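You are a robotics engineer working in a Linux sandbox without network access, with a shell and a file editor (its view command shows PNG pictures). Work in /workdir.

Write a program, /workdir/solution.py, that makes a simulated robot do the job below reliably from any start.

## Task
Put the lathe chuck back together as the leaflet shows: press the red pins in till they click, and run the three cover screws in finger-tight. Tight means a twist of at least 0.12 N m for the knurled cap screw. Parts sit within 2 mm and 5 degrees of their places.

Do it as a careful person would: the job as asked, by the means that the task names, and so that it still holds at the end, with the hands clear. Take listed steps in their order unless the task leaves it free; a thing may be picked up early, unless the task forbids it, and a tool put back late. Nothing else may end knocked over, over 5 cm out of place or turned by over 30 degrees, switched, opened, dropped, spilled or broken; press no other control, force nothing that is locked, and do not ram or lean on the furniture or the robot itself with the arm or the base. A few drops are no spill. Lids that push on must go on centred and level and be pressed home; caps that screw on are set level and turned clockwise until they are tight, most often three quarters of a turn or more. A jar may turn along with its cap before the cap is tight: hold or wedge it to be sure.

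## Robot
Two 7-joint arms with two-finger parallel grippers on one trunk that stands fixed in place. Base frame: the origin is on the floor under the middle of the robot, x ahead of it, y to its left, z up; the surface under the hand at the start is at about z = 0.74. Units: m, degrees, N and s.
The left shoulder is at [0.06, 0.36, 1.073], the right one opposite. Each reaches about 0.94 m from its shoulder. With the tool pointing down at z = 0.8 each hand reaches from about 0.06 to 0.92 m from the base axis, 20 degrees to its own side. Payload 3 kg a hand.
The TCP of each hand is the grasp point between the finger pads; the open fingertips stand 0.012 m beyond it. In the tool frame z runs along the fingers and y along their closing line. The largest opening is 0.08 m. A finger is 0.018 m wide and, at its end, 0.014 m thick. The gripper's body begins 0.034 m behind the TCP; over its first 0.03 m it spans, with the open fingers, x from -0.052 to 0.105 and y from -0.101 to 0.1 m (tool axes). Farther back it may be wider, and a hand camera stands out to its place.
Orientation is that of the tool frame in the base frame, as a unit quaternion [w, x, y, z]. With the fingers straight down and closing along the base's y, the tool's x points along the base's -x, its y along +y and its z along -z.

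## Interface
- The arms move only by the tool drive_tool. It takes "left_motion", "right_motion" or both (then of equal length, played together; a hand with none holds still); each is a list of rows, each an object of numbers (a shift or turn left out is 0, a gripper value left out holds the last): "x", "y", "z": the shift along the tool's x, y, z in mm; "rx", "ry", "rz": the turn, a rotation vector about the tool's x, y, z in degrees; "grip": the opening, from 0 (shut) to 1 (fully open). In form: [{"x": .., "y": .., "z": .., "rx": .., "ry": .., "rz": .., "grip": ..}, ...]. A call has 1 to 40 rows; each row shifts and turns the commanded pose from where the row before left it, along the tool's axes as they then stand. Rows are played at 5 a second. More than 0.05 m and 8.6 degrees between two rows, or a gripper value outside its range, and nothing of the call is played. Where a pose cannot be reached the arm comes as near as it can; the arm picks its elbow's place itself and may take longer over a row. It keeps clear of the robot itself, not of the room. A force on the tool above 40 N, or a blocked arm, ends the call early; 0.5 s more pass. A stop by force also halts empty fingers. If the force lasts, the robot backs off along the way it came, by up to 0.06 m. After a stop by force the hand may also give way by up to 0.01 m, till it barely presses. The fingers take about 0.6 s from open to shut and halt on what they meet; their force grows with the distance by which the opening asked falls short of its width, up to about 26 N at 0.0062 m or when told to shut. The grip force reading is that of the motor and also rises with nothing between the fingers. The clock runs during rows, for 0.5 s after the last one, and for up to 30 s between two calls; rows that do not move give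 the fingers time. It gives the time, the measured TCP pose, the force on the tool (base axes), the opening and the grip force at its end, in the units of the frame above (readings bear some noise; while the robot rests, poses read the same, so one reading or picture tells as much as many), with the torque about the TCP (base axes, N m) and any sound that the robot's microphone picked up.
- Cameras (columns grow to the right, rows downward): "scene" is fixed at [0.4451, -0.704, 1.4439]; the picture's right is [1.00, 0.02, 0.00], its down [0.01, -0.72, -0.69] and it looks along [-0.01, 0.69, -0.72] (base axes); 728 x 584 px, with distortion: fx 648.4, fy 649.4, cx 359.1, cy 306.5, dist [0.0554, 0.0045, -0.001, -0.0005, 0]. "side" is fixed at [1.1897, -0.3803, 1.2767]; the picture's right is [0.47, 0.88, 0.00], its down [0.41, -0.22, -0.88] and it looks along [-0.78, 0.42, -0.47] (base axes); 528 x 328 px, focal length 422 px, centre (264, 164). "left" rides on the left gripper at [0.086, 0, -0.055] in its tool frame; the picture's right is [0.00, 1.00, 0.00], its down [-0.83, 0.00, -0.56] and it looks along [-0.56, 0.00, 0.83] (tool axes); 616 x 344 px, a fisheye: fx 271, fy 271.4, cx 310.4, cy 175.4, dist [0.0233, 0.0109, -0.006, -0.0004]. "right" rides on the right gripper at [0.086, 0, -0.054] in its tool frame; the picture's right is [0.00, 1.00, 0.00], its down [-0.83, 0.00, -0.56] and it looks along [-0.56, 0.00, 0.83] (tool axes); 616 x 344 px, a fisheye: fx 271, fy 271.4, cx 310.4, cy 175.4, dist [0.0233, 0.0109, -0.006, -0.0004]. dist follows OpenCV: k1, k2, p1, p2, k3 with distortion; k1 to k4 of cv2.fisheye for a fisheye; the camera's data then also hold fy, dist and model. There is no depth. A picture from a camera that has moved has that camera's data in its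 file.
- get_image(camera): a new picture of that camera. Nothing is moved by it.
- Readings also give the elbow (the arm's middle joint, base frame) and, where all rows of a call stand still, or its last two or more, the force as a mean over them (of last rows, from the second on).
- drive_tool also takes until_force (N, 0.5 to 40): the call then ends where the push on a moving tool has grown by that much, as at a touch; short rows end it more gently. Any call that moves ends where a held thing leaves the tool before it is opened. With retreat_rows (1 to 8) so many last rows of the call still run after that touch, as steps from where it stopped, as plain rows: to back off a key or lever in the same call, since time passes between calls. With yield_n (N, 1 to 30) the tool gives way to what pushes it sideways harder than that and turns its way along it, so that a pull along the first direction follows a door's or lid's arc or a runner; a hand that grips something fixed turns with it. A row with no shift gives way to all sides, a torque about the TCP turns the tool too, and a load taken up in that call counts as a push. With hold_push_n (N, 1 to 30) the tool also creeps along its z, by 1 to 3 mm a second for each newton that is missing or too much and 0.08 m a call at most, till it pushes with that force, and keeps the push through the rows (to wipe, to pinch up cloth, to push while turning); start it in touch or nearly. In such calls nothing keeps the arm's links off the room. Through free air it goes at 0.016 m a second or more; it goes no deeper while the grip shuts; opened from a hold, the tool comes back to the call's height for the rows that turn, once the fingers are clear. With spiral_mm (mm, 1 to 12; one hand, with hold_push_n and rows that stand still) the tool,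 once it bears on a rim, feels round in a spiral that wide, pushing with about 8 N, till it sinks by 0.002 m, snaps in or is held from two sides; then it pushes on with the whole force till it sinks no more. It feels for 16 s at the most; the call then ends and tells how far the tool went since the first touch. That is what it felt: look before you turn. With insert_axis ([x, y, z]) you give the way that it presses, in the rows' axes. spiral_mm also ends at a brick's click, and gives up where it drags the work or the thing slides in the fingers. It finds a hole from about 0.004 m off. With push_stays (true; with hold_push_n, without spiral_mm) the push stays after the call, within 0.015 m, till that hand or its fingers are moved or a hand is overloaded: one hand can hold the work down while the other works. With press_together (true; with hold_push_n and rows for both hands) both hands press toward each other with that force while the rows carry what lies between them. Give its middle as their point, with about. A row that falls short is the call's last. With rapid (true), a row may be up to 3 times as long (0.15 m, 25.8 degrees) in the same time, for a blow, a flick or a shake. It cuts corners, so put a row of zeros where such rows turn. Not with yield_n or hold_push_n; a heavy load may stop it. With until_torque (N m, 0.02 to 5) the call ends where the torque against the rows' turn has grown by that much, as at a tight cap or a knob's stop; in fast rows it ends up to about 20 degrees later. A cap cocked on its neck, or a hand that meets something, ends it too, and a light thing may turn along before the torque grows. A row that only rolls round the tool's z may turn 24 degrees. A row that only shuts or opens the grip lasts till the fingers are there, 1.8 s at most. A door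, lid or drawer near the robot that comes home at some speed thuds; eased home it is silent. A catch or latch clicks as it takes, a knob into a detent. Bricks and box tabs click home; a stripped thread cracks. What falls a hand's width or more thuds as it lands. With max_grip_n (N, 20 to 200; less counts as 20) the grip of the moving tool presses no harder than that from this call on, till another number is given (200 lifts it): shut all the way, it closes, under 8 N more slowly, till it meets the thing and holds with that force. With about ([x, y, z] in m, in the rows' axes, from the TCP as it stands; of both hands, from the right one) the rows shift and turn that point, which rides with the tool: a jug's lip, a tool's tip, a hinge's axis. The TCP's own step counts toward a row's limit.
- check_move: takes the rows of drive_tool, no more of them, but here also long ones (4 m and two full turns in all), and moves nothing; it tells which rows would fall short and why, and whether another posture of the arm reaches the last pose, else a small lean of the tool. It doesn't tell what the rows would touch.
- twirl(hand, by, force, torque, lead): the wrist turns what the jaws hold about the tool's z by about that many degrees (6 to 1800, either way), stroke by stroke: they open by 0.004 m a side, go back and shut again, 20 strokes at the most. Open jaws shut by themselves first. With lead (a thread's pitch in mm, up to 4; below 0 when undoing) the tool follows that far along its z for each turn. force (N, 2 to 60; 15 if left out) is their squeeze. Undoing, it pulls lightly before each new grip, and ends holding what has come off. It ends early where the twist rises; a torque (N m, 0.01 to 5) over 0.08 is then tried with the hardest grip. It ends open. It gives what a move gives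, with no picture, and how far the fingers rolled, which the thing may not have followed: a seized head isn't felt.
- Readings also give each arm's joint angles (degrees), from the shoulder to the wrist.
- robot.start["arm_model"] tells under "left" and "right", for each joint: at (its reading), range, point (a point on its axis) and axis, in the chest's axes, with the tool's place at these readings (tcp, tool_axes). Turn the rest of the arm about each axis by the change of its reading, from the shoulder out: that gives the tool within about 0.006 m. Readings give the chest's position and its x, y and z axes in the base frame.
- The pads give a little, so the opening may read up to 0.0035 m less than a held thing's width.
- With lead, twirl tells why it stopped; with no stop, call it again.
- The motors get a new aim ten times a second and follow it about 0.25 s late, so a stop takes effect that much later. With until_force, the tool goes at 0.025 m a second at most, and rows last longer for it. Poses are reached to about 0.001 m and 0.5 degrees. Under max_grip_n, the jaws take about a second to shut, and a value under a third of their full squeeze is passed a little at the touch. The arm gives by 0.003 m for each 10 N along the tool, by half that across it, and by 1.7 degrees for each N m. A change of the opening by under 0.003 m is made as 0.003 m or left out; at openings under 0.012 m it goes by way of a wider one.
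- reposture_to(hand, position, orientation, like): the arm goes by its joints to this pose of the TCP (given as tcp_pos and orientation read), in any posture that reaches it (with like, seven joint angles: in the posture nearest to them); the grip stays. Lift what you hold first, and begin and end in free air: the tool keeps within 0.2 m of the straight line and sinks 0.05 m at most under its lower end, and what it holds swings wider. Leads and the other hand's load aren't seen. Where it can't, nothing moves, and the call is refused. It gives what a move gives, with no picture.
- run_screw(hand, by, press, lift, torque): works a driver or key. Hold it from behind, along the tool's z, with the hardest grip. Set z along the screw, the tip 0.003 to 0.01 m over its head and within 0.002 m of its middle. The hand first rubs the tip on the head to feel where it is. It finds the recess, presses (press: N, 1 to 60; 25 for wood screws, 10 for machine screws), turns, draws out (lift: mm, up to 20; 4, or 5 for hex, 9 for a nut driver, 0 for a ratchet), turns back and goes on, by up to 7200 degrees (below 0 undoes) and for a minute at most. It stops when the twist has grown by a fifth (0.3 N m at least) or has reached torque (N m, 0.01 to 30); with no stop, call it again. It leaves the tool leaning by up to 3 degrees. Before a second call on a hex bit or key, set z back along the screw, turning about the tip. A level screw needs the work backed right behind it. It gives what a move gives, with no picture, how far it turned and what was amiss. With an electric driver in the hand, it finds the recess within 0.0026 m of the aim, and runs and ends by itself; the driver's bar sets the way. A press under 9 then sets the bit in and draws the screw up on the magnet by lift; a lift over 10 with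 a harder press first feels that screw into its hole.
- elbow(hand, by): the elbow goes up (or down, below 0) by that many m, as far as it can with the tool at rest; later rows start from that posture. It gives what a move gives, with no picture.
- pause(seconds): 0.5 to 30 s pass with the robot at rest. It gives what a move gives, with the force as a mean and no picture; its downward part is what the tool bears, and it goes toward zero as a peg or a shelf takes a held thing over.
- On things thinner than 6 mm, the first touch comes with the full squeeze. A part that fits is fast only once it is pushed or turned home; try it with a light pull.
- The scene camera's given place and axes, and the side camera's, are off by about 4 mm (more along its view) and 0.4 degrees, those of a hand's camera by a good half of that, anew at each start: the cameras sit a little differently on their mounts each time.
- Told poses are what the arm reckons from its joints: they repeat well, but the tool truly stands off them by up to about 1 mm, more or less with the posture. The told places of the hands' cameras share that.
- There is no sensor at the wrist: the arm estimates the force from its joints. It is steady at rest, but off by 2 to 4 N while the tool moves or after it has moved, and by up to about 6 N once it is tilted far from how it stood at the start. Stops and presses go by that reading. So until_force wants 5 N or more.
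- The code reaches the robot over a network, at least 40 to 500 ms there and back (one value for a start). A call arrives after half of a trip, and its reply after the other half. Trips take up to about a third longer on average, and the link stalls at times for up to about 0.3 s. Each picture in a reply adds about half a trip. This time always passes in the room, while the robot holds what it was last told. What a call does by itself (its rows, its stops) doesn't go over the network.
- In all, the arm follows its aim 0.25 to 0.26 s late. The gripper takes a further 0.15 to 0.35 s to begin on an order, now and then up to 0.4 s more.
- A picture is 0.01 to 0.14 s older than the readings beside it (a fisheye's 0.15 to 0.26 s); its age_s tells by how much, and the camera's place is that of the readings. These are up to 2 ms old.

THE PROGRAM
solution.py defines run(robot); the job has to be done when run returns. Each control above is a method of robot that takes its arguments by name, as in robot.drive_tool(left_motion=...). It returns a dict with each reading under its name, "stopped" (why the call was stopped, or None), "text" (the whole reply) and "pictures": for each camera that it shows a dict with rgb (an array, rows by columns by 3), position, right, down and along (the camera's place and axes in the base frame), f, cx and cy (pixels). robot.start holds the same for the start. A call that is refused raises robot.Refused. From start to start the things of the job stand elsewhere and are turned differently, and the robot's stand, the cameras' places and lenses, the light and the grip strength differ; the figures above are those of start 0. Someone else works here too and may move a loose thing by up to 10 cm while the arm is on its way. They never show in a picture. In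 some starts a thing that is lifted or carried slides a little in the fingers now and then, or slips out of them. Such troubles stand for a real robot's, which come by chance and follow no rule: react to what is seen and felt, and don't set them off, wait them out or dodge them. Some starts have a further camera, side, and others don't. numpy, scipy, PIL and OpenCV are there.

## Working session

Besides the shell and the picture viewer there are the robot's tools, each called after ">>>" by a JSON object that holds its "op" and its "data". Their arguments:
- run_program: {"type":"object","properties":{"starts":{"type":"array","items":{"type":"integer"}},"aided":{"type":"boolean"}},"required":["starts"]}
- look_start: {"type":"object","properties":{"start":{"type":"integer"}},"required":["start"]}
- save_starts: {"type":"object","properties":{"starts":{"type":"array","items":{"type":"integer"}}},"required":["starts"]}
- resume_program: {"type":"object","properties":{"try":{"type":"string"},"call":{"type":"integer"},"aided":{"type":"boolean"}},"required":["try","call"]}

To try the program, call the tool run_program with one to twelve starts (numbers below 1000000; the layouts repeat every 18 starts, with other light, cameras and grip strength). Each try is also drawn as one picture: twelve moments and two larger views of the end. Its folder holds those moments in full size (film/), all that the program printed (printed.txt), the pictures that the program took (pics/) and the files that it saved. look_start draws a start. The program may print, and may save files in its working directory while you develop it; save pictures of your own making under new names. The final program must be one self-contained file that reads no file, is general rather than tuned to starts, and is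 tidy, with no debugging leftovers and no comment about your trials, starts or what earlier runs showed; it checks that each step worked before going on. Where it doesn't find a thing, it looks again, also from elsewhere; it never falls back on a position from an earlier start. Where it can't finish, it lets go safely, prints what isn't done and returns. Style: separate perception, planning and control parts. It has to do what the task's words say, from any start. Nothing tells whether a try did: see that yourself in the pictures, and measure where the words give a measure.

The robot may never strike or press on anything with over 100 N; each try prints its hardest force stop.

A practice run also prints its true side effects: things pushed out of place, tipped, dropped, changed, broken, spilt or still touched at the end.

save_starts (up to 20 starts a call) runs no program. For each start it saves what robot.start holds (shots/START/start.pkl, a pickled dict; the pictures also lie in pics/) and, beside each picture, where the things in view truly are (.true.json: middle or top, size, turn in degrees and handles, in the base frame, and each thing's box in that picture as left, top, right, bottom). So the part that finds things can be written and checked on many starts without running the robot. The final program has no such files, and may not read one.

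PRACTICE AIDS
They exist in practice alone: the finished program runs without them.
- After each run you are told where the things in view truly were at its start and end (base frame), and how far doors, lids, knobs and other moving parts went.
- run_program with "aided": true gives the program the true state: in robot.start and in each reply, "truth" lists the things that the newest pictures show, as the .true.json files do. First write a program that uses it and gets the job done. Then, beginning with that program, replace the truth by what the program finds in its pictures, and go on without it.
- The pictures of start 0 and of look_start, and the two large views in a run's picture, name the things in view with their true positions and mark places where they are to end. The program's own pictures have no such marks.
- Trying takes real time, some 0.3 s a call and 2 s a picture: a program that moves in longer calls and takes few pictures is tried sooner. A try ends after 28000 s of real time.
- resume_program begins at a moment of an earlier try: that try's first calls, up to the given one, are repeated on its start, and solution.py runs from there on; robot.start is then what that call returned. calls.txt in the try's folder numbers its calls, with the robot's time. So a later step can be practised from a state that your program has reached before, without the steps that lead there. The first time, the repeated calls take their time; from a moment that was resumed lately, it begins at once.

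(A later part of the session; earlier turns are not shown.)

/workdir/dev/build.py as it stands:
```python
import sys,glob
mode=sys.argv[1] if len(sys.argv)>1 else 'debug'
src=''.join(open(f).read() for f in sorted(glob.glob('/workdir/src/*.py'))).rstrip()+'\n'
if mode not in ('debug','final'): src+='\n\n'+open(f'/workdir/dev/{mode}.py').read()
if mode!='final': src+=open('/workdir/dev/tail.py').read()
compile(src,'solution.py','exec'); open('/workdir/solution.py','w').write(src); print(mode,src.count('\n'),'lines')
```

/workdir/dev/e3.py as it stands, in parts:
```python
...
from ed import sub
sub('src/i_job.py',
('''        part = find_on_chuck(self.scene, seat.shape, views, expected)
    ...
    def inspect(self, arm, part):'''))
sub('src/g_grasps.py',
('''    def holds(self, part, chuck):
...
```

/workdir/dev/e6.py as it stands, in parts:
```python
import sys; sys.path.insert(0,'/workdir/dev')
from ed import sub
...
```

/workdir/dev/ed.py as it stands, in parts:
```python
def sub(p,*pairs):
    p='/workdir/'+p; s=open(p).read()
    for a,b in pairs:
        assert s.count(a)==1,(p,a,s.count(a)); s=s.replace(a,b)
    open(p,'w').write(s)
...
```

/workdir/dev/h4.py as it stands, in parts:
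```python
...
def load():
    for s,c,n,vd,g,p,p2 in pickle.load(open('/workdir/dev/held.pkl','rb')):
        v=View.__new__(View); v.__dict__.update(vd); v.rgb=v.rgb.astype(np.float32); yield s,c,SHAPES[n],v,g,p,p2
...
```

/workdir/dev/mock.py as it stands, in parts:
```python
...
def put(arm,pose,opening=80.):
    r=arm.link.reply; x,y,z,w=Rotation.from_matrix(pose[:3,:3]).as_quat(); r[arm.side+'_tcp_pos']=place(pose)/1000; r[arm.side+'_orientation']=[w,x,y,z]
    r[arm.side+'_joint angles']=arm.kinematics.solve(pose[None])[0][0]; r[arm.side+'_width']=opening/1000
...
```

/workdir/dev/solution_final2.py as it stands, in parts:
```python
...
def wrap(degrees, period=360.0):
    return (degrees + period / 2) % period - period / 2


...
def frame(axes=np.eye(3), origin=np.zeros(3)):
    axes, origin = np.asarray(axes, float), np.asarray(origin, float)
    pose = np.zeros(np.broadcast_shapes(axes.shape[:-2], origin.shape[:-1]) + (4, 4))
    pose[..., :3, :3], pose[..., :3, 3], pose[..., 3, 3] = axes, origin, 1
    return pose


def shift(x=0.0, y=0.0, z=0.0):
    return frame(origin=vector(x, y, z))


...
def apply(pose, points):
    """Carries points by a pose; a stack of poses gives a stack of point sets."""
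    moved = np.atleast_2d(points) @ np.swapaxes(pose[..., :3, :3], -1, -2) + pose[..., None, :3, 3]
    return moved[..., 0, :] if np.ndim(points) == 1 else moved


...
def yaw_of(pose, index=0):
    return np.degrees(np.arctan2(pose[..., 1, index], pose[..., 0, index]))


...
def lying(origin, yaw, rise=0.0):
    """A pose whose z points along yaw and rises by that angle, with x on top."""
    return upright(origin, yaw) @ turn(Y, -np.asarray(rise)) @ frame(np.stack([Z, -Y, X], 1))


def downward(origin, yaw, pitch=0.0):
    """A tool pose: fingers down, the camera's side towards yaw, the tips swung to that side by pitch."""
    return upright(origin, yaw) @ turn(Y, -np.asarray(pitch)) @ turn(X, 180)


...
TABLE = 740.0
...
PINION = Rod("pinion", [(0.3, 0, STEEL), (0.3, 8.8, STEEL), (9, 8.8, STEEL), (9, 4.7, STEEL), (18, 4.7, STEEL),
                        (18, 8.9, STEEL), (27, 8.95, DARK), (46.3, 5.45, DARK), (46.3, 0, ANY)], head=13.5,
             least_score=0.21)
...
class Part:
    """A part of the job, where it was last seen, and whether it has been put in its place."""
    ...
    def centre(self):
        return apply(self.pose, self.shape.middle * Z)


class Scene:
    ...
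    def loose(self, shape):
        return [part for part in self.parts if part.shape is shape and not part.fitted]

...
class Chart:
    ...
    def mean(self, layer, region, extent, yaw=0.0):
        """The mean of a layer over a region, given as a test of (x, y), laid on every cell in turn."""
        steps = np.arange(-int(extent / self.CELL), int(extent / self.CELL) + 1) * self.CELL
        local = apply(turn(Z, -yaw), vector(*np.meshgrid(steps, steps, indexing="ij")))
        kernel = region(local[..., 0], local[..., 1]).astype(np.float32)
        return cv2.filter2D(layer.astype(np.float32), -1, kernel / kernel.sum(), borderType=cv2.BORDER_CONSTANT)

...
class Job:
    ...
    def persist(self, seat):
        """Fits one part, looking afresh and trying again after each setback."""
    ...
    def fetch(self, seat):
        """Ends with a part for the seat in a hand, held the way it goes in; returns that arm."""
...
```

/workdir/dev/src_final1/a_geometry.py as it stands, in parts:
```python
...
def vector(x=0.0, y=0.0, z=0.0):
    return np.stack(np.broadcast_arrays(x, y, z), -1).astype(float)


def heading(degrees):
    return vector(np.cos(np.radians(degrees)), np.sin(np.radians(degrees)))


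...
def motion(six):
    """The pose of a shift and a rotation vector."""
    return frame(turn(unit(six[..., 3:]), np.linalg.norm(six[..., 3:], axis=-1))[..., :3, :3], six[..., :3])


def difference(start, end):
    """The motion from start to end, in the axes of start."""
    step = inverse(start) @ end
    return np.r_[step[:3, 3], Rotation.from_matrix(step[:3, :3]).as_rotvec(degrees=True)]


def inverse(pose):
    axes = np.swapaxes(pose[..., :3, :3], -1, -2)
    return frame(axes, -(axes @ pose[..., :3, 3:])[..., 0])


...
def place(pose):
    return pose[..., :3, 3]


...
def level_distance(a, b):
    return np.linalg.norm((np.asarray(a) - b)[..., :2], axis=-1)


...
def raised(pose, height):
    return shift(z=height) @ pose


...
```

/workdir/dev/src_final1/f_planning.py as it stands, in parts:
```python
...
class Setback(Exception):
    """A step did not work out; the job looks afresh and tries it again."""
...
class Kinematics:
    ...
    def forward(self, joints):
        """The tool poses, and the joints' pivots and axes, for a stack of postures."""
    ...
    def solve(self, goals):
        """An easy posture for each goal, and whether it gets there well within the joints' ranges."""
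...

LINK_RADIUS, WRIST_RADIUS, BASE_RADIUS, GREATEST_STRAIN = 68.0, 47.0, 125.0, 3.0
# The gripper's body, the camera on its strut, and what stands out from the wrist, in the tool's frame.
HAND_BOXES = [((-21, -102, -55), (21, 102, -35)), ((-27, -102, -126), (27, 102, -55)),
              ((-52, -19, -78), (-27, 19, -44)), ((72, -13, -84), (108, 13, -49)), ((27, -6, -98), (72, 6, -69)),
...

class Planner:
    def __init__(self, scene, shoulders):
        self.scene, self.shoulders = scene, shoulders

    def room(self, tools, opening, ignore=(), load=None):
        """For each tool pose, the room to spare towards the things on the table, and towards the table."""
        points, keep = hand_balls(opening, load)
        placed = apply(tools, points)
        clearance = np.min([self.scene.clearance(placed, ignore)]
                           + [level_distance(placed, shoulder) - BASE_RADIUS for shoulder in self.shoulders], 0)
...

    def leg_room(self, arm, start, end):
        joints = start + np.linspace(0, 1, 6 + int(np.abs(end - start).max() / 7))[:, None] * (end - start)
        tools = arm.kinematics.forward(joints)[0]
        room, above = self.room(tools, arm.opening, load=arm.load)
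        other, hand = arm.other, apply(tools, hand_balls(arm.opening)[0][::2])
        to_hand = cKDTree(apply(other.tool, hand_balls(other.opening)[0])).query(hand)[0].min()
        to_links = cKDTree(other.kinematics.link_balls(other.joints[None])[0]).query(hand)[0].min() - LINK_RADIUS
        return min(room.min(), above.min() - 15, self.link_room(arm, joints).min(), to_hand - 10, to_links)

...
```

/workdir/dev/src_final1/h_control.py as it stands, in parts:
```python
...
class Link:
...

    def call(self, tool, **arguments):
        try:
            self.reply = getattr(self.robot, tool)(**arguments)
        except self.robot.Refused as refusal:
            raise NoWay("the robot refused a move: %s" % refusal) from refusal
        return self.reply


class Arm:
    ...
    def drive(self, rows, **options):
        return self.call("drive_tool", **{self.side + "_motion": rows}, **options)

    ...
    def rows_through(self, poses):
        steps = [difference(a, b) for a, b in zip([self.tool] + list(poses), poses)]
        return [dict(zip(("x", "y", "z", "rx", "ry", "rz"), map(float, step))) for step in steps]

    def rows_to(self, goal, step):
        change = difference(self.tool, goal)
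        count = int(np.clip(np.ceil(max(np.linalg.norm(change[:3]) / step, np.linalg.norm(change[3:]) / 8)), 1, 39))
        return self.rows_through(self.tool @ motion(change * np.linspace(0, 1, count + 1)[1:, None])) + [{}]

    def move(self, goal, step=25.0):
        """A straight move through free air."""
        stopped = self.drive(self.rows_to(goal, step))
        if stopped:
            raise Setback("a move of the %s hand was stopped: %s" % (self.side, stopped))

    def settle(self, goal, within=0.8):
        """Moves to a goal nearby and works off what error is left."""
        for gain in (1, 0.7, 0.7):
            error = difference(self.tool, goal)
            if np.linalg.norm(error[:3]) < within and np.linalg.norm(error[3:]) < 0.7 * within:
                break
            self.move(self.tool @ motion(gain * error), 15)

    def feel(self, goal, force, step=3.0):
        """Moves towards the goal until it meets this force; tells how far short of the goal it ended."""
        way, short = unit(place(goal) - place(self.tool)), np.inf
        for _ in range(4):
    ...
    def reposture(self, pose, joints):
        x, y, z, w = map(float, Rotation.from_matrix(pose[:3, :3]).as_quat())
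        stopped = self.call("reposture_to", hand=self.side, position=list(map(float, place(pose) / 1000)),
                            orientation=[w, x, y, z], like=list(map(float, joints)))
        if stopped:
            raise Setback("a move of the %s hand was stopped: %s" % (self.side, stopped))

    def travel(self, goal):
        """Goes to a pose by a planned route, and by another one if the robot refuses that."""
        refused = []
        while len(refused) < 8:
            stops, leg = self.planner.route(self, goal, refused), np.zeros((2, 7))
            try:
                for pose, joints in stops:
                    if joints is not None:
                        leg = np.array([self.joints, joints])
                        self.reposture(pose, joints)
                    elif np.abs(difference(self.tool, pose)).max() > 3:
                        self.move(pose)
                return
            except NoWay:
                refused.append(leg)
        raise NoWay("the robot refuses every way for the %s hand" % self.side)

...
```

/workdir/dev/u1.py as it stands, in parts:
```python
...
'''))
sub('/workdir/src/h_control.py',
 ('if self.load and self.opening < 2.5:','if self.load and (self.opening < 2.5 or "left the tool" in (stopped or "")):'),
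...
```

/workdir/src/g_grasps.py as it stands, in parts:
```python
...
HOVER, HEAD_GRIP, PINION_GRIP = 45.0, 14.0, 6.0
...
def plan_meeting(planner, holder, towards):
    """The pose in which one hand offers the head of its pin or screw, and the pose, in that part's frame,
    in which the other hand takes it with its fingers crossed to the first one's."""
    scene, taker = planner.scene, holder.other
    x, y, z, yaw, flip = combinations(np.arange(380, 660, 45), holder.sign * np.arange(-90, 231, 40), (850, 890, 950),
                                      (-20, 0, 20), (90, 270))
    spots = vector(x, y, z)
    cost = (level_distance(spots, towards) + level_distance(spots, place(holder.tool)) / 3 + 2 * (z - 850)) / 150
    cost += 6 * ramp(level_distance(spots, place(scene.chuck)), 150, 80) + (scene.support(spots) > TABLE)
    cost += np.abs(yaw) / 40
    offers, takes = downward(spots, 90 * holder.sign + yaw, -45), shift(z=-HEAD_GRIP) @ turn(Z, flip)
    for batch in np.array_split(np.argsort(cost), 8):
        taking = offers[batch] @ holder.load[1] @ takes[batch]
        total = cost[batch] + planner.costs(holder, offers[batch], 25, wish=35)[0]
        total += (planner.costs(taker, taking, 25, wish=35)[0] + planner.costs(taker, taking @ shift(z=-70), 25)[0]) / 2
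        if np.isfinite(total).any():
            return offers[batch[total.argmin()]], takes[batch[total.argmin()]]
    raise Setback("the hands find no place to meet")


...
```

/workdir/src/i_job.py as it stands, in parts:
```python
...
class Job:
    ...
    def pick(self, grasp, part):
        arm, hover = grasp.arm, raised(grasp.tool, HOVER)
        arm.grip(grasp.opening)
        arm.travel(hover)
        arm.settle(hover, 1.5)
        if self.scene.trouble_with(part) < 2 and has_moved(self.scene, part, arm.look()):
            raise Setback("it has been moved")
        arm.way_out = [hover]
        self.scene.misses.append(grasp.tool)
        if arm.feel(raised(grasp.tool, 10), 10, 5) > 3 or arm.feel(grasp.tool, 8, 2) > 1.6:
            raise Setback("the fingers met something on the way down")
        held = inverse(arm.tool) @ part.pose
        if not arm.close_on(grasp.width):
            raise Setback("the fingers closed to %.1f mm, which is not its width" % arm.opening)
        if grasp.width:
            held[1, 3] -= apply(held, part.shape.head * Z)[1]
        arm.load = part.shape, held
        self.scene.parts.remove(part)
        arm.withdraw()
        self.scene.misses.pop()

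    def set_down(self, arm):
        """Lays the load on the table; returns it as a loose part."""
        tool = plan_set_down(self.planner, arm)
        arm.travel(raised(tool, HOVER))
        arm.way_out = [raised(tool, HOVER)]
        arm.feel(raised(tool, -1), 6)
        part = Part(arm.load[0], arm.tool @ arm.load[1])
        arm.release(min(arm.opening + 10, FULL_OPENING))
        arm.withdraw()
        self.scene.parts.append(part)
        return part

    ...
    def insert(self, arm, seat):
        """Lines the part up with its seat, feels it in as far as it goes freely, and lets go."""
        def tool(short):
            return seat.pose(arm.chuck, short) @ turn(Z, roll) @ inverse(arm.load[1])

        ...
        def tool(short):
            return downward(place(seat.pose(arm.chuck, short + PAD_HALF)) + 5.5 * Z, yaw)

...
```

```bash
cd /workdir && cp -r src dev/src_final2 && cat dev/ed.py && cat > /tmp/e1.py <<'E'
import sys; sys.path.insert(0,'/workdir/dev')
from ed import sub
sub('src/f_planning.py',
('''LINK_RADIUS, WRIST_RADIUS, BASE_RADIUS, GREATEST_STRAIN = 68.0, 47.0, 125.0, 3.0
''','''LINK_RADIUS, WRIST_RADIUS, BASE_RADIUS, GREATEST_STRAIN = 68.0, 47.0, 125.0, 3.0
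CARRY_HEIGHT, CARRY_STEP = 25.0, 12.0  # how far a load keeps over the table, and how far it goes in a row
'''),
('''class Planner:
''','''def tracks(start, end, centre):
    """Curves from start to end as seen from above: the straight line, and arcs either way round the centre."""
    share, ends = np.linspace(0, 1, 60), np.array([start, end]) - centre
    (first, last), (outer, inner) = np.degrees(np.arctan2(ends[:, 1], ends[:, 0])), level_distance(ends, 0)
    yield start + share[:, None] * (end - start)
    for sweep, bend in product(((last - first) % 360, (last - first) % -360), (1, 3)):
        yield centre + (inner + (outer - inner) * (1 - share[:, None]) ** bend) * heading(first + sweep * share)


class Planner:
'''),
('''    def leg_room(self, arm, start, end):
        joints = start + np.linspace(0, 1, 6 + int(np.abs(end - start).max() / 7))[:, None] * (end - start)
        tools = arm.kinematics.forward(joints)[0]
        room, above''','''    def low_way(self, arm, goal):
        """Poses that take the load to the goal as low as there is room, round the chuck rather than over it,
        so that a part which slips has not far to fall. There are none if the arm cannot go any such way."""
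        posture = arm.kinematics.solve(goal[None])[0][0]
        ways = [self.low_over(arm, track, posture, goal[2, 3])
                for track in tracks(place(arm.tool), place(goal), place(self.scene.chuck))]
        for way in sorted(ways, key=lambda way: np.square(way[:, 2, 3] - TABLE).sum()):
            joints, reached = arm.kinematics.solve(way)
            smooth = np.abs(np.diff(np.vstack([arm.joints, joints]), axis=0)).max() < 60
            if smooth and reached.all() and self.way_room(arm, joints) > 3:
                return list(way) + [goal]
        return []

    def low_over(self, arm, track, posture, end_height):
        """The lowest poses over a track that are clear, with the hand turning as on a way by the joints."""
        length = np.r_[0, np.cumsum(level_distance(track[1:], track[:-1]) + 1e-6)]
        count = 2 + int(max(length[-1] / CARRY_STEP, np.abs(posture - arm.joints).max() / 6))
        way, low = arm.kinematics.forward(np.linspace(arm.joints, posture, count))[0], np.arange(count)
        way[:, :3, 3] = vector(*(np.interp(np.linspace(0, length[-1], count), length, track[:, i]) for i in (0, 1)),
                               min(arm.tool[2, 3], end_height))
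        way[[0, -1], 2, 3] = arm.tool[2, 3], end_height
        while len(low) and way[low, 2, 3].min() < 950:
            room, above = self.room(raised(way[low], -10), arm.opening, load=arm.load)
            low = low[(room < 5) | (above < CARRY_HEIGHT - 10)]
            way[low, 2, 3] += 4
        way[:, 2, 3] = (way[:, 2, 3] - CARRY_STEP / 2 * np.abs(np.arange(count) - np.arange(count)[:, None])).max(1)
        return way

    def leg_room(self, arm, start, end):
        return self.way_room(arm, np.linspace(start, end, 6 + int(np.abs(end - start).max() / 7)))

    def way_room(self, arm, joints):
        """The least room to spare, in any of these postures, towards the table, its things and the other arm."""
        tools = arm.kinematics.forward(joints)[0]
        room, above'''))
sub('src/h_control.py',
('''    def rows_to(self, goal, step):
        change = difference(self.tool, goal)
        count = int(np.clip(np.ceil(max(np.linalg.norm(change[:3]) / step, np.linalg.norm(change[3:]) / 8)), 1, 39))
        return self.rows_through(self.tool @ motion(change * np.linspace(0, 1, count + 1)[1:, None])) + [{}]

    def move(self, goal, step=25.0):
        """A straight move through free air."""
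        stopped = self.drive(self.rows_to(goal, step))
        if stopped:
            raise Setback("a move of the %s hand was stopped: %s" % (self.side, stopped))
''','''    def rows_to(self, goal, step):
        return self.rows_through(in_steps(self.tool, goal, step)) + [{}]

    def unhindered(self, stopped):
        if stopped:
            raise Setback("a move of the %s hand was stopped: %s" % (self.side, stopped))

    def move(self, goal, step=25.0):
        """A straight move through free air."""
        self.unhindered(self.drive(self.rows_to(goal, step)))

    def carry(self, goal):
        """Takes the load to the goal by a low way, gently; tells whether the arm could go such a way."""
        way = self.planner.low_way(self, goal)
        poses = [pose for a, b in zip([self.tool] + way, way) for pose in in_steps(a, b, 1.2 * CARRY_STEP)]
        for first in range(0, len(poses), 39):
            rows = self.rows_through(poses[first:first + 39]) + [{}]
            if not self.link.in_reach(**{self.side + "_motion": rows}):
                return False
            self.unhindered(self.drive(rows))
        return np.abs(difference(self.tool, goal)).max() < 3
'''),
('''        stopped = self.call("reposture_to", hand=self.side, position=list(map(float, place(pose) / 1000)),
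                            orientation=[w, x, y, z], like=list(map(float, joints)))
        if stopped:
            raise Setback("a move of the %s hand was stopped: %s" % (self.side, stopped))
''','''        self.unhindered(self.call("reposture_to", hand=self.side, position=list(map(float, place(pose) / 1000)),
                                  orientation=[w, x, y, z], like=list(map(float, joints))))
'''),
('''        refused = []
        while len(refused) < 8:
''','''        if self.load and self.carry(goal):
            return
        refused = []
        while len(refused) < 8:
'''),
('''    def call(self, tool, **arguments):
        try:
''','''    def in_reach(self, **motion):
        text = self.robot.check_move(**motion)["text"]
        print(text[:300])
        return True

    def call(self, tool, **arguments):
        try:
'''))
sub('src/a_geometry.py',
('''def inverse(pose):''','''def in_steps(start, end, step):
    """Poses along the straight way from start to end, about a step or 8 degrees apart at the most."""
    change = difference(start, end)
    count = int(np.clip(np.ceil(max(np.linalg.norm(change[:3]) / step, np.linalg.norm(change[3:]) / 8)), 1, 39))
    return start @ motion(change * np.linspace(0, 1, count + 1)[1:, None])


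def inverse(pose):'''))
sub('src/i_job.py',
('''        arm.load = part.shape, held
        self.scene.parts.remove(part)
''','''        arm.load, arm.way_out = (part.shape, held), [raised(arm.tool, 15)]
        self.scene.parts.remove(part)
'''),
('''        arm.travel(raised(tool, HOVER))
        arm.way_out = [raised(tool, HOVER)]
''','''        arm.travel(raised(tool, CARRY_HEIGHT))
        arm.way_out = [raised(tool, HOVER)]
'''))
sub('src/g_grasps.py',
('''holder.sign * np.arange(-90, 231, 40), (850, 890, 950),
                                      (-20, 0, 20), (90, 270))''','''holder.sign * np.arange(-90, 231, 40),
                                      (810, 850, 890, 950), (-20, 0, 20), (90, 270))'''),
('2 * (z - 850)) / 150','3 * (z - 810)) / 150'),
('np.array_split(np.argsort(cost), 8)','np.array_split(np.argsort(cost), 10)'))
E
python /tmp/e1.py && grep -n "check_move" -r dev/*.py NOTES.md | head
```

```text
def sub(p,*pairs):
    p='/workdir/'+p; s=open(p).read()
    for a,b in pairs:
        assert s.count(a)==1,(p,a,s.count(a)); s=s.replace(a,b)
    open(p,'w').write(s)
def between(p,a,b,new):
    p='/workdir/'+p; s=open(p).read(); i=s.index(a); j=s.index(b,i) if b else len(s); open(p,'w').write(s[:i]+new+s[j:])
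```

```bash
cd /workdir && cat > dev/x_roll.py <<'E'
# experiment: how far a pinion rolls when it is let go while carried
def run(robot):
    J=Job(robot)
    for s in J.seats[:2]: J.persist(s)
    seat=J.seats[2]
    for h,v in ((25,30),(25,60),(25,0),(100,0),(25,120),(60,200)):
        arm=J.fetch(seat)
        held=arm.load[1]
        tool=lying(vector(400,60,TABLE+9+h),0)@inverse(held)
        if abs(wrap(yaw_of(tool)-180))>100: tool=lying(vector(440,60,TABLE+9+h),180)@inverse(held)
        arm.travel(frame(origin=vector(0,80,0))@tool)
        a=arm.tool; n=8
        poses=[frame(origin=vector(0,v/5*(i+1),0))@a for i in range(n)] if v<100 else [frame(origin=vector(0,v/5*(i+1),0))@a for i in range(5)]
        rows=arm.rows_through(poses)
        rows[1 if v<100 else 0]['grip']=.7
        arm.load=None
        arm.drive(rows); arm.move(raised(arm.tool,80)); robot.pause(seconds=6)
        arm.travel(downward(vector(400,250,1050),180))
        T=robot.get_image(camera=arm.side).get('truth')
        T=T['things'] if isinstance(T,dict) else T
        P=[t for t in T if t['name']=='pinion' and t['centre'][1]>0]
        print('h',h,'v',v,'start',apply(a@held,20*Z).round(),'end',[(np.round(1000*np.array(t['centre'])),t['yaw']) for t in P])
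        for t in P:
            if t['centre'][2]>.7 and not any(level_distance(p.centre,1000*np.array(t['centre']))<25 for p in J.scene.parts):
                J.scene.parts.append(Part(PINION,lying(1000*np.array(t['centre']),0)@shift(z=-20)))
        far=[p for p in J.scene.loose(PINION) if p.centre[1]>0]
        for p in J.scene.loose(PINION):
            if far and p not in far: J.scene.troubles.append(p.centre)
E
python dev/build.py x_roll
```

```text
x_roll 2215 lines
```

>>> {"op": "run_program", "data": {"starts": [4], "aided": true}}

```text
start 4: the program ran to its end; ended at 408 s after 179 calls; force stops 0; side effects: none; picture: runs/037_start4/film.png
truly, at the start (base frame, m): scroll gear middle [0.475, 0.141, 0.752], turned -11.0 degrees; thrust ring middle [0.39, -0.046, 0.744], turned -42.0 degrees; back cover middle [0.701, 0.335, 0.75], turned -33.0 degrees; pinion middle [0.52, -0.19, 0.761], turned -91.0 degrees; pinion middle [0.519, -0.255, 0.761], turned -91.0 degrees; pinion middle [0.518, -0.32, 0.761], turned -91.0 degrees; retaining pin middle [0.68, -0.283, 0.746], turned -80.0 degrees; knurled cap screw middle [0.382, -0.191, 0.748], turned 141.0 degrees; retaining pin middle [0.469, -0.087, 0.746], turned 176.0 degrees; knurled cap screw middle [0.776, -0.301, 0.748], turned -125.0 degrees; retaining pin middle [0.503, -0.402, 0.746], turned -103.0 degrees; knurled cap screw middle [0.723, -0.382, 0.748], turned -119.0 degrees; parts block middle [0.563, -0.256, 0.749], turned -91.0 degrees; leaflet middle [0.836, -0.014, 0.873], turned -92.0 degrees
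truly, at the end (base frame, m): scroll gear middle [0.57, 0.0, 0.786], turned -34.0 degrees; thrust ring middle [0.57, 0.0, 0.802], turned 17.0 degrees; back cover middle [0.701, 0.335, 0.75], turned -33.0 degrees; pinion middle [0.409, 0.214, 0.749], turned -104.0 degrees; pinion middle [0.519, -0.255, 0.761], turned -91.0 degrees; pinion middle [0.518, -0.32, 0.761], turned -91.0 degrees; retaining pin middle [0.68, -0.283, 0.746], turned -80.0 degrees; knurled cap screw middle [0.382, -0.191, 0.748], turned 141.0 degrees; retaining pin middle [0.469, -0.087, 0.746], turned 176.0 degrees; knurled cap screw middle [0.776, -0.301, 0.748], turned -125.0 degrees; retaining pin middle [0.503, -0.402, 0.746], turned -103.0 degrees; knurled cap screw middle [0.723, -0.382, 0.748], turned -119.0 degrees; parts block middle [0.563, -0.256, 0.749], turned -91.0 degrees
every row is in reach
every row is in reach
every row is in reach
h 25 v 30 start [420. 140. 774.] end [(array([420., 154., 749.]), 90.0)]
every row is in reach
h 25 v 60 start [421. 141. 774.] end [(array([419., 192., 749.]), 91.0)]
every row is in reach
h 25 v 0 start [420. 140. 774.] end [(array([424., 140., 749.]), 91.0)]
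every row is in reach
h 100 v 0 start [420. 140. 849.] end [(array([478., 139., 749.]), 89.0)]
every row is in reach
h 25 v 120 start [420. 140. 774.] end [(array([404., 480., 749.]), 98.0)]
every row is in reach
h 60 v 200 start [419. 140. 809.] end [(array([409., 214., 749.]), -104.0)]
cpu 58 calls 159 pics 34
```

```bash
cd /workdir
python - <<'E'
import sys; sys.path.insert(0,'/workdir/dev')
from ed import sub
sub('src/h_control.py',('''        text = self.robot.check_move(**motion)["text"]
        print(text[:300])
        return True
''','''        with suppress(self.robot.Refused):
            return "every row is in reach" in self.robot.check_move(**motion)["text"]
        return False
'''))
E
grep -v FIT runs/037_start4/log.txt | sed -n 18,100p | cut -c1-170
```

```text
  62.3  #29 l m6 [474.7 140.9 767.3] F [-2.6 -0.5  0.1] w 72.0 j7 -76 _force=8 
  64.2  #30 l g [474.6 141.  767.3] F [-2.2 -0.8  0. ] w 51.7 j7 -76  
  65.5  #31 l m3 [474.5 141.  782.8] F [-2.9 -1.  -4.4] w 51.7 j7 -77  
  72.1  #32 l m20 [570.    0.7 856. ] F [-3.2  0.5 -6.1] w 51.7 j7 -91  
  73.8  #34 l m2 [569.9  -0.2 852.3] F [-2.  -0.9 -4.5] w 51.7 j7 -91  
  74.9  #35 l m2 [569.8   0.9 849. ] F [-2.1 -0.8 -3.7] w 51.7 j7 -91  
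  80.0  #36 l m21 [569.7   0.5 801.4] F [-2.1  1.  -3.2] w 51.7 j7 -89 _force=8 STOP21
  81.2  #37 l m2 [569.7   0.3 801.2] F [-3.5  0.7  2.1] w 51.7 j7 -89 _force=8 
  83.0  #38 l g [569.8   0.2 801.2] F [-2.8  0.8  1.6] w 58.8 j7 -89  
  84.7  #39 l m5 [569.8   0.6 853.3] F [-0.7 -1.9 -1.1] w 58.8 j7 -91  
  86.1  #40 l m3 [570.7   0.6 881.1] F [-3.5  0.3  0.6] w 58.8 j7 -91  
  89.0  #41 l J [ 400.2  469.8 1050.5] F [-0.8  0.1  2.5] w 58.8 [ -8 -33 -10 154  -6  60 -13]  
  91.7  #42 r J [393.1 -67.1 847.3] F [ 1.4 -1.2  0.9] w 80.0 [ 25   9  15 148  -6  24 -44]  
  95.3  #44 r J [413.  -41.1 847.2] F [-1.2 -1.5 -0.3] w 80.0 [  22   13   19  142  -10   26 -131]  
 100.9  #46 r g [412.9 -41.  847.3] F [-1.  -1.5 -0.4] w 72.0 j7 -130  
 105.3  #47 r J [390.1 -45.6 799.5] F [-0.2 -0.3  1.6] w 72.0 [ 26  18  14 145 -15  18   8]  
 108.3  #49 r m9 [389.5 -45.6 764.3] F [-0.6 -0.8  0.5] w 72.0 j7 11 _force=10 
 110.3  #50 r m6 [389.8 -46.  754.5] F [-0.8 -1.4  1.3] w 72.0 j7 11 _force=8 
 112.2  #51 r g [390.  -46.1 754.6] F [-0.7 -1.6  1.3] w 51.0 j7 11  
 113.3  #52 r m2 [390.4 -46.3 769.2] F [ 0.1 -2.3 -0.7] w 51.0 j7 10  
 120.1  #53 r m21 [570.   -0.2 843. ] F [-1.6 -1.   0.5] w 51.0 j7 -56  
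 121.8  #55 r m2 [570.2   0.8 839.6] F [-0.6 -1.2  0.1] w 51.0 j7 -56  
 123.0  #56 r m2 [570.1   0.7 836.4] F [-0.4 -0.2  0.4] w 51.0 j7 -56  
 126.2  #57 r m12 [570.    0.7 812.8] F [-1.5 -1.5  1.5] w 51.0 j7 -55 _force=8 STOP12
 127.4  #58 r m2 [570.1   0.7 812.6] F [-2.6 -1.6  4.8] w 51.0 j7 -55 _force=8 
 129.2  #59 r g [570.    0.7 812.6] F [-1.5 -0.9  1. ] w 59.0 j7 -55  
 130.7  #60 r m4 [570.3  -0.4 841. ] F [-1.1 -1.   0.4] w 59.0 j7 -56  
 132.1  #61 r m3 [569.5  -0.  867.5] F [-1.2 -0.2  0.2] w 59.0 j7 -57  
 133.6  #62 r g [569.5   0.1 867.5] F [-1.1 -0.2  0.2] w 80.0 j7 -57  
 136.3  #63 r J [ 524.1 -185.   844.3] F [ 0.2 -0.1  2. ] w 80.0 [ 13  15   7 138  -4  27 -67]  
 137.5  #64 r m2 [ 524.1 -185.4  819.9] F [ 1.3 -0.6  0. ] w 80.0 j7 -65  
 141.3  #66 r J [ 515.6 -186.   819.5] F [ 0.  -1.6  0.6] w 80.0 [  11   18    9  139   -7   23 -154]  
 147.5  #68 r g [ 515.7 -186.   819.5] F [-0.1 -1.6  0.6] w 29.6 j7 -153  
 148.8  #69 r J [ 503.4 -189.4  814.7] F [ 0.  -0.2 -0.6] w 29.6 [  11   17    9  142   -7   21 -153]  
 152.6  #71 r m9 [ 502.6 -190.7  779.3] F [-0.8 -2.5  1.8] w 29.6 j7 -150 _force=10 
 154.6  #72 r m6 [ 501.9 -189.9  769.4] F [ 0.1 -1.   1.3] w 29.6 j7 -150 _force=8 
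 155.8  #73 r g [ 501.9 -189.8  769.6] F [ 0.1 -1.1  1.3] w 16.8 j7 -150  
 156.9  #74 r m2 [ 502.4 -190.   785. ] F [-0.3 -0.3 -1.7] w 16.8 j7 -150  
 167.7  #75 r m40 [434.6 139.7 782.1] F [ 1.1 -1.4 -0.8] w 16.8 j7 34  
 170.0  #76 r m8 [434.6 188.1 782. ] F [ 0.2 -2.4 -0.4] w 55.9 j7 39  
 171.8  #77 r m5 [434.4 187.6 862.1] F [ 1.2 -0.2 -0.6] w 55.9 j7 41  
 182.7  #78 r J [ 399.9  249.6 1050.6] F [-0.4  0.6  0. ] w 55.9 [ 42  30  24  82 -13  70  68]  
 186.6  #79 r J [ 399.7 -470.1 1049.9] F [ 1.5 -0.5  0.8] w 55.9 [ -8 -34 -10 154  -6  60 -13]  
 188.0  #80 l g [ 399.9  470.1 1050.2] F [-0.9 -1.4 -1.1] w 79.8 j7 -12  
 190.4  #81 l J [427.1 151.8 809.9] F [0.7 1.1 1.3] w 79.8 [ 18  13  10 151  -8  16   6]  
 194.2  #83 l J [421.4 150.6 809.3] F [-1.6 -0.2  0.2] w 79.8 [ 16  13  12 152 -10  16 -83]  
 199.1  #85 l g [421.4 150.6 809.3] F [-1.5 -0.1  0.2] w 29.8 j7 -83  
 202.9  #86 l J [437.3 154.  803.4] F [-1.   1.8  0.9] w 29.8 [ 20  15   7 150  -7  16  33]  
 205.9  #88 l m9 [437.5 154.4 768. ] F [-1.8 -0.3  0.4] w 29.8 j7 34 _force=10 
 208.0  #89 l m7 [437.6 154.3 757.6] F [-3.3 -0.6 -0.2] w 29.8 j7 34 _force=8 
 209.3  #90 l g [437.6 154.3 757.7] F [-3.2 -0.6 -0.2] w 16.8 j7 34  
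 210.5  #91 l m2 [437.1 153.8 772.5] F [-2.2  1.   0.3] w 16.8 j7 34  
 213.8  #92 l m5 [435.2 140.9 782. ] F [-1.   3.5 -0.7] w 16.8 j7 36  
 216.3  #93 l m8 [434.1 236.3 782.8] F [-1.7  0.4  1.1] w 55.9 j7 24  
 218.1  #94 l m5 [434.  236.3 862.5] F [-1.9 -0.1  0.5] w 55.9 j7 17  
 226.8  #95 l J [ 400.2  250.4 1049.8] F [ 1.  -1.6  0.8] w 55.9 [ 12 -33   6 154   4  59  15]  
 228.6  #96 l g [ 400.3  250.3 1049.8] F [ 0.8 -1.5  0.8] w 79.8 j7 15  
 231.2  #97 l J [442.2 180.4 805.6] F [-2.5  1.7  0.9] w 79.8 [ 15  18  10 139  -7  41   1]  
 235.6  #99 l J [418.4 190.4 809.6] F [ 0.6 -0.4  0.7] w 79.8 [  15   10    8  156   -7   14 -119]  
 240.9  #101 l g [418.6 190.3 809.6] F [ 0.6 -0.4  0.7] w 30.0 j7 -119  
 245.5  #102 l J [435.5 192.2 802.7] F [-2.3  1.3  0.9] w 30.0 [ 19  13   4 153  -5  14  28]  
 248.4  #104 l m9 [435.6 192.4 767.3] F [-0.6  1.2 -0.8] w 30.0 j7 30 _force=10 
 250.4  #105 l m6 [435.2 192.4 758.1] F [-2.8  1.9  2.2] w 30.0 j7 31 _force=8 
 251.8  #106 l g [435.1 192.5 758.1] F [-2.8  2.2  2.1] w 17.0 j7 31  
 253.2  #107 l m3 [435.6 192.4 773. ] F [-2.8  0.9  0.8] w 17.0 j7 31  
 257.2  #108 l m8 [433.5 139.7 782.8] F [-2.2 -0.5  1.1] w 17.0 j7 37  
 260.0  #109 l m8 [433.5 139.8 782.8] F [-2.1 -0.4  1.9] w 56.1 j7 37  
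 261.8  #110 l m5 [433.3 140.2 863. ] F [-1.4  1.4  0.8] w 56.1 j7 32  
 270.7  #111 l J [ 399.6  250.1 1049.7] F [-0.9  2.1 -0.4] w 56.1 [ 12 -33   6 154   4  59  15]  
 272.5  #112 l g [ 399.9  250.1 1050.2] F [-1.1  0.9  1.1] w 80.0 j7 14  
 275.1  #113 l J [431.6 139.9 809.5] F [-1.5  0.5  1.5] w 80.0 [ 18  14  11 150  -9  17  37]  
 278.8  #115 l J [427.2 136.1 809.7] F [-3.2 -0.9  0.7] w 80.0 [ 16  14  14 150 -11  17 -50]  
 284.7  #117 l g [427.1 136.  809.8] F [-3.2 -0.8  0.7] w 30.0 j7 -50  
 287.9  #118 l J [440.9 140.1 803.1] F [-2.5  0.4 -0.6] w 30.0 [ 20  16   8 148  -8  17  38]  
 290.8  #120 l m8 [441.3 140.4 768. ] F [-0.9 -0.4  0.1] w 30.0 j7 40 _force=10 
 292.8  #121 l m6 [441.2 139.8 758. ] F [-2.4 -0.4  1.6] w 30.0 j7 39 _force=8 
 294.2  #122 l g [441.3 139.8 758. ] F [-2.5 -0.5  1.6] w 17.0 j7 39  
 295.4  #123 l m2 [441.3 139.9 773.1] F [-1.1  0.7 -1.5] w 17.0 j7 39  
 299.7  #124 l m10 [434.  140.3 857.6] F [-1.3  0.7 -1. ] w 17.0 j7 31  
 302.5  #125 l m8 [433.8 140.3 857.5] F [-1.2 -0.3  0.1] w 56.1 j7 31  heard: thud
 304.2  #126 l m5 [434.1 140.1 937.9] F [-2.4 -0.2  0.4] w 56.1 j7 28  
 312.9  #127 l J [ 400.2  249.7 1050.2] F [-1.2 -0.5 -0.4] w 56.1 [ 12 -33   6 154   4  59  15]  
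 314.6  #128 l g [ 400.2  249.7 1050.1] F [-1.3 -0.2 -0.4] w 80.0 j7 14  
```

```bash
cd /workdir && ls dev | tr '\n' ' '; grep -l plan_meeting dev/*.py; echo; for f in $(grep -l plan_meeting dev/t*.py dev/p*.py 2>/dev/null | head -2); do echo "## $f"; cat $f; done
```

```text
b1.py ba1.npy ba1.py build.py cam0.py chucks.pkl close.pkl col1.py core.py e1.py e10.py e2.py e3.py e4.py e5.py e6.py e7.py e8.py e9.py ed.py h1.py h2.py h3.py h4.py h5.pkl h5.py h6.py h7.py h8.py h9.py held.pkl k1.py k2.py k3.py k4.py k4a.txt k4b.txt k5.py k6.py k7.py k8.py k9.py lay.py lg.sh lib0.py lib1.py m.png m1.png m2.png me1.py me2.py mock.py montage.py p1.py p2.out p2.py p2a.out p2a.txt p2b.out p2b.txt p3.py pin21.pkl q1.py q2.py q3.py q4.py q5.py q6.py s1.py s2.py show.py slips.py solution_022.py solution_028.py solution_031.py solution_final1.py solution_final2.py src_final1 src_final2 t1.py t2.py t3.py t4.py t5.py t6.py t7.py t8.py t9.py t_ring.py t_ring2.py t_ring3.py tail.py tw.sh u1.py vf.py x1.py x2.py x3.py x_cov.py x_drop.py x_drop2.py x_roll.py x_tq.py x_tq2.py dev/p2.py
dev/solution_022.py
dev/solution_028.py
dev/solution_031.py
dev/solution_final1.py
dev/solution_final2.py

## dev/p2.py
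from mock import *
def travel(a,goal):
    st=J.planner.route(a,goal,[]); put(a,goal,a.opening); N.append(sum(j is not None for _,j in st))
for s in map(int,sys.argv[1:]):
    J=job(s,int(os.environ.get('SEED',0))); P=J.planner; sc=J.scene; out=[]; t00=time.time()
    for seat in J.seats:
        t0=time.time(); N=[]; msg=''; part=sc.easiest(seat.shape)
        try:
            for a in J.arms: a.load=None; put(a,downward(vector(400,470*a.sign,1050),180))
            arm=J.left if part.centre[1]>(150 if seat.shape in (PIN,SCREW) else 0) else J.right
            for k in range(4):
                V=[]
                for _ in range(2):
                    put(arm,arm.tool,80); t=P.viewpoints(arm,part.centre,V,(190,240) if isinstance(part.shape,Disc) else (140,180,230),[part])[0]; travel(arm,t); V.append(namedtuple('V','pose')(t@arm.mount))
                g=plan_grasp(P,[arm,arm.other],part,seat)
                if g.arm is not arm: msg+='!'; travel(arm,downward(vector(400,470*arm.sign,1050),180)); arm=g.arm
                put(arm,arm.tool,g.opening); travel(arm,raised(g.tool,HOVER)); put(arm,raised(g.tool,HOVER),g.width or 18); arm.load=part.shape,inverse(g.tool)@part.pose; sc.parts.remove(part)
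                msg+=arm.side[0]+("" if g.width else "?")+('' if abs(angle_between(axis_of(g.tool),-Z))<1 else '%d'%angle_between(axis_of(g.tool),-Z))
                if g.direct: break
                t=plan_set_down(P,arm); travel(arm,raised(t,HOVER)); part=Part(part.shape,t@arm.load[1]); msg+='v%d'%(90-angle_between(axis_of(part.pose),Z)); part.pose=lying(vector(*apply(part.pose,part.shape.head*Z)[:2],TABLE+part.shape.radius),yaw_of(part.pose,2))@shift(z=-part.shape.head) if isinstance(part.shape,Rod) else part.pose; arm.load=None; sc.parts.append(part)
            else: raise Setback('never direct')
            if seat.shape in (PIN,SCREW):
                offer,take=plan_meeting(P,arm,place(seat.pose(sc.chuck))); travel(arm,offer); tk=arm.other; put(tk,tk.tool,24); T=offer@arm.load[1]@take; travel(tk,T@shift(z=-70)); put(tk,T,15)
                tk.load=seat.shape,shift(z=HEAD_GRIP); arm.load=None; put(arm,offer@shift(z=-50),22); travel(arm,downward(vector(400,470*arm.sign,1050),180)); arm=tk
            if seat.shape is SCREW:
                yaw,stroke=plan_stroke(P,arm,seat); roll=yaw_of(seat.pose(arm.chuck))-yaw; msg+='s%d'%stroke
            else:
                c=placing_costs(P,arm,seat,arm.load[1][None])[0]
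                if not np.isfinite(c).any(): raise Setback('no placing')
                roll=seat.rolls[c.argmin()]
            T=seat.pose(arm.chuck,seat.entry+5)@turn(Z,roll)@inverse(arm.load[1]); travel(arm,T)
            if seat.shape is SCREW and abs(wrap(yaw_of(T)-yaw))>1: msg+='YAW%d'%wrap(yaw_of(T)-yaw)
            put(arm,raised(T,25),seat.release_opening); arm.load=None; sc.parts.append(Part(seat.shape,seat.pose(sc.chuck),True)); travel(arm,downward(vector(400,470*arm.sign,1050),180))
        except Setback as e:
            msg+=' [%s %s at %s]'%(seat.angle,e,np.round(part.centre))
            if part in sc.parts: sc.parts.remove(part)
        out.append(msg+('*' if N and max(N)>1 else ''))
    print(s,' '.join(out),'t%.0f'%(time.time()-t00),flush=True)
```

```bash
cd /workdir/dev && cat mock.py && nproc && python - <<'E'
s=open('p2.py').read()
s=s.replace('''def travel(a,goal):
    st=''','''LOG=[]
def travel(a,goal):
    if a.load:
        t=time.time(); w=J.planner.low_way(a,goal); t=time.time()-t
        if w:
            w=np.array(w); low=apply(w@a.load[1],a.load[0].skin)[...,2].min(1)-TABLE
            LOG.append('%s:n%d,h%d/%d,t%.1f'%(a.load[0].name[-3:],len(w),low.mean(),low.max(),t)); put(a,goal,a.opening); return
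        LOG.append('%s:NONE'%a.load[0].name[-3:])
    st=''')
s=s.replace("put(arm,raised(g.tool,HOVER),g.width or 18)","put(arm,raised(g.tool,15),g.width or 18)").replace("travel(arm,raised(t,HOVER))","travel(arm,raised(t,CARRY_HEIGHT))").replace("travel(arm,offer);","travel(arm,offer); msg+='z%d'%offer[2,3];")
s=s.replace("'t%.0f'%(time.time()-t00),flush=True)","'t%.0f'%(time.time()-t00),'\\n    ',' '.join(LOG),flush=True); LOG.clear()")
open('p4.py','w').write(s)
E
(export OMP_NUM_THREADS=1; for g in "0 1 2 3 4" "5 6 7 8 9" "10 11 12 13" "14 15 16 17"; do python p4.py $g > /tmp/p4_${g%% *}.txt 2>&1 & done; wait); cat /tmp/p4_0.txt /tmp/p4_5.txt /tmp/p4_10.txt /tmp/p4_14.txt
```

```text
from core import *
import os
class FakeRobot:
    class Refused(Exception): pass
    def __init__(s,st): s.start=st
def chucks():
    f='/workdir/dev/chucks.pkl'
    if not os.path.exists(f):
        C={}
        for s in range(18):
            V=[view(f'/workdir/shots/{s}/pics/000_{h}.png') for h in ('left','right')]; sc=Scene()
            sc.leaflet=find_leaflet(V,Chart(V,sc,TABLE)); p=find_chuck(V,sc); C[s]=None if p is None else np.round(place(p)); print(s,C[s],None if p is None else yaw_of(p))
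        pickle.dump(C,open(f,'wb'))
    return pickle.load(open(f,'rb'))
def put(arm,pose,opening=80.):
    r=arm.link.reply; x,y,z,w=Rotation.from_matrix(pose[:3,:3]).as_quat(); r[arm.side+'_tcp_pos']=place(pose)/1000; r[arm.side+'_orientation']=[w,x,y,z]
    r[arm.side+'_joint angles']=arm.kinematics.solve(pose[None])[0][0]; r[arm.side+'_width']=opening/1000
def job(s,seed=0):
    rng=np.random.default_rng(seed+s); J=Job(FakeRobot(dict(start_of(s)))); sc=J.scene; c=chucks()[s%18]
    sc.chuck=upright(vector(20+50*round((c[0]-20)/50),50*round(c[1]/50),810)); T=truth(s); sc.back_wall=sc.chuck[0,3]+445
    for t in T:
        c=1000*np.array(t['centre']); n=t['name']
        if n=='leaflet': sc.leaflet=upright(vector(*c[:2],740),t['yaw']+90)
        if n=='parts block': sc.block=upright(vector(*c[:2],740),t['yaw']+90)
    if sc.leaflet is None: sc.leaflet=upright(vector(900,150,740))
    sc.parts=[Part(PINION,p) for p in cradles(sc.block)]
    for t in T:
        c=1000*np.array(t['centre']); n=t['name']
        for k,sh in (('gear',GEAR),('ring',RING),('cover',COVER)):
            if k in n: sc.parts.append(Part(sh,upright(vector(*c[:2],740),t['yaw'])))
        for k,sh in (('retaining',PIN),('screw',SCREW)):
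            if k in n:
                best=None
                for yaw in rng.permutation([0,90,180,270]):
                    p=lying(c,t['yaw']+yaw,t['tilt']-90)@shift(z=-sh.middle); pts=apply(p,np.vstack([r.point for r in sh.rims])); room=sc.clearance(pts).min()
                    if best is None or min(room,0)>best[0]: best=(min(room,0),p)
                sc.parts.append(Part(sh,settled(sc,sh,best[1])))
    g=Chart.GRID[::4,::4].reshape(-1,3)+TABLE*Z; g=g[(g[:,0]>290)&(g[:,0]<900)&(abs(g[:,1])<520)]; sc.free_table=g[sc.clearance(g+7*Z)>45]
    for a in J.arms: a.chuck=sc.chuck; put(a,downward(vector(400,470*a.sign,1050),180)); a.parked=True
    return J
if __name__=='__main__': print(chucks())
2
Still running in the background as job /tmp/bash_jobs.1000/61220f5472fb (pid 13004).
```

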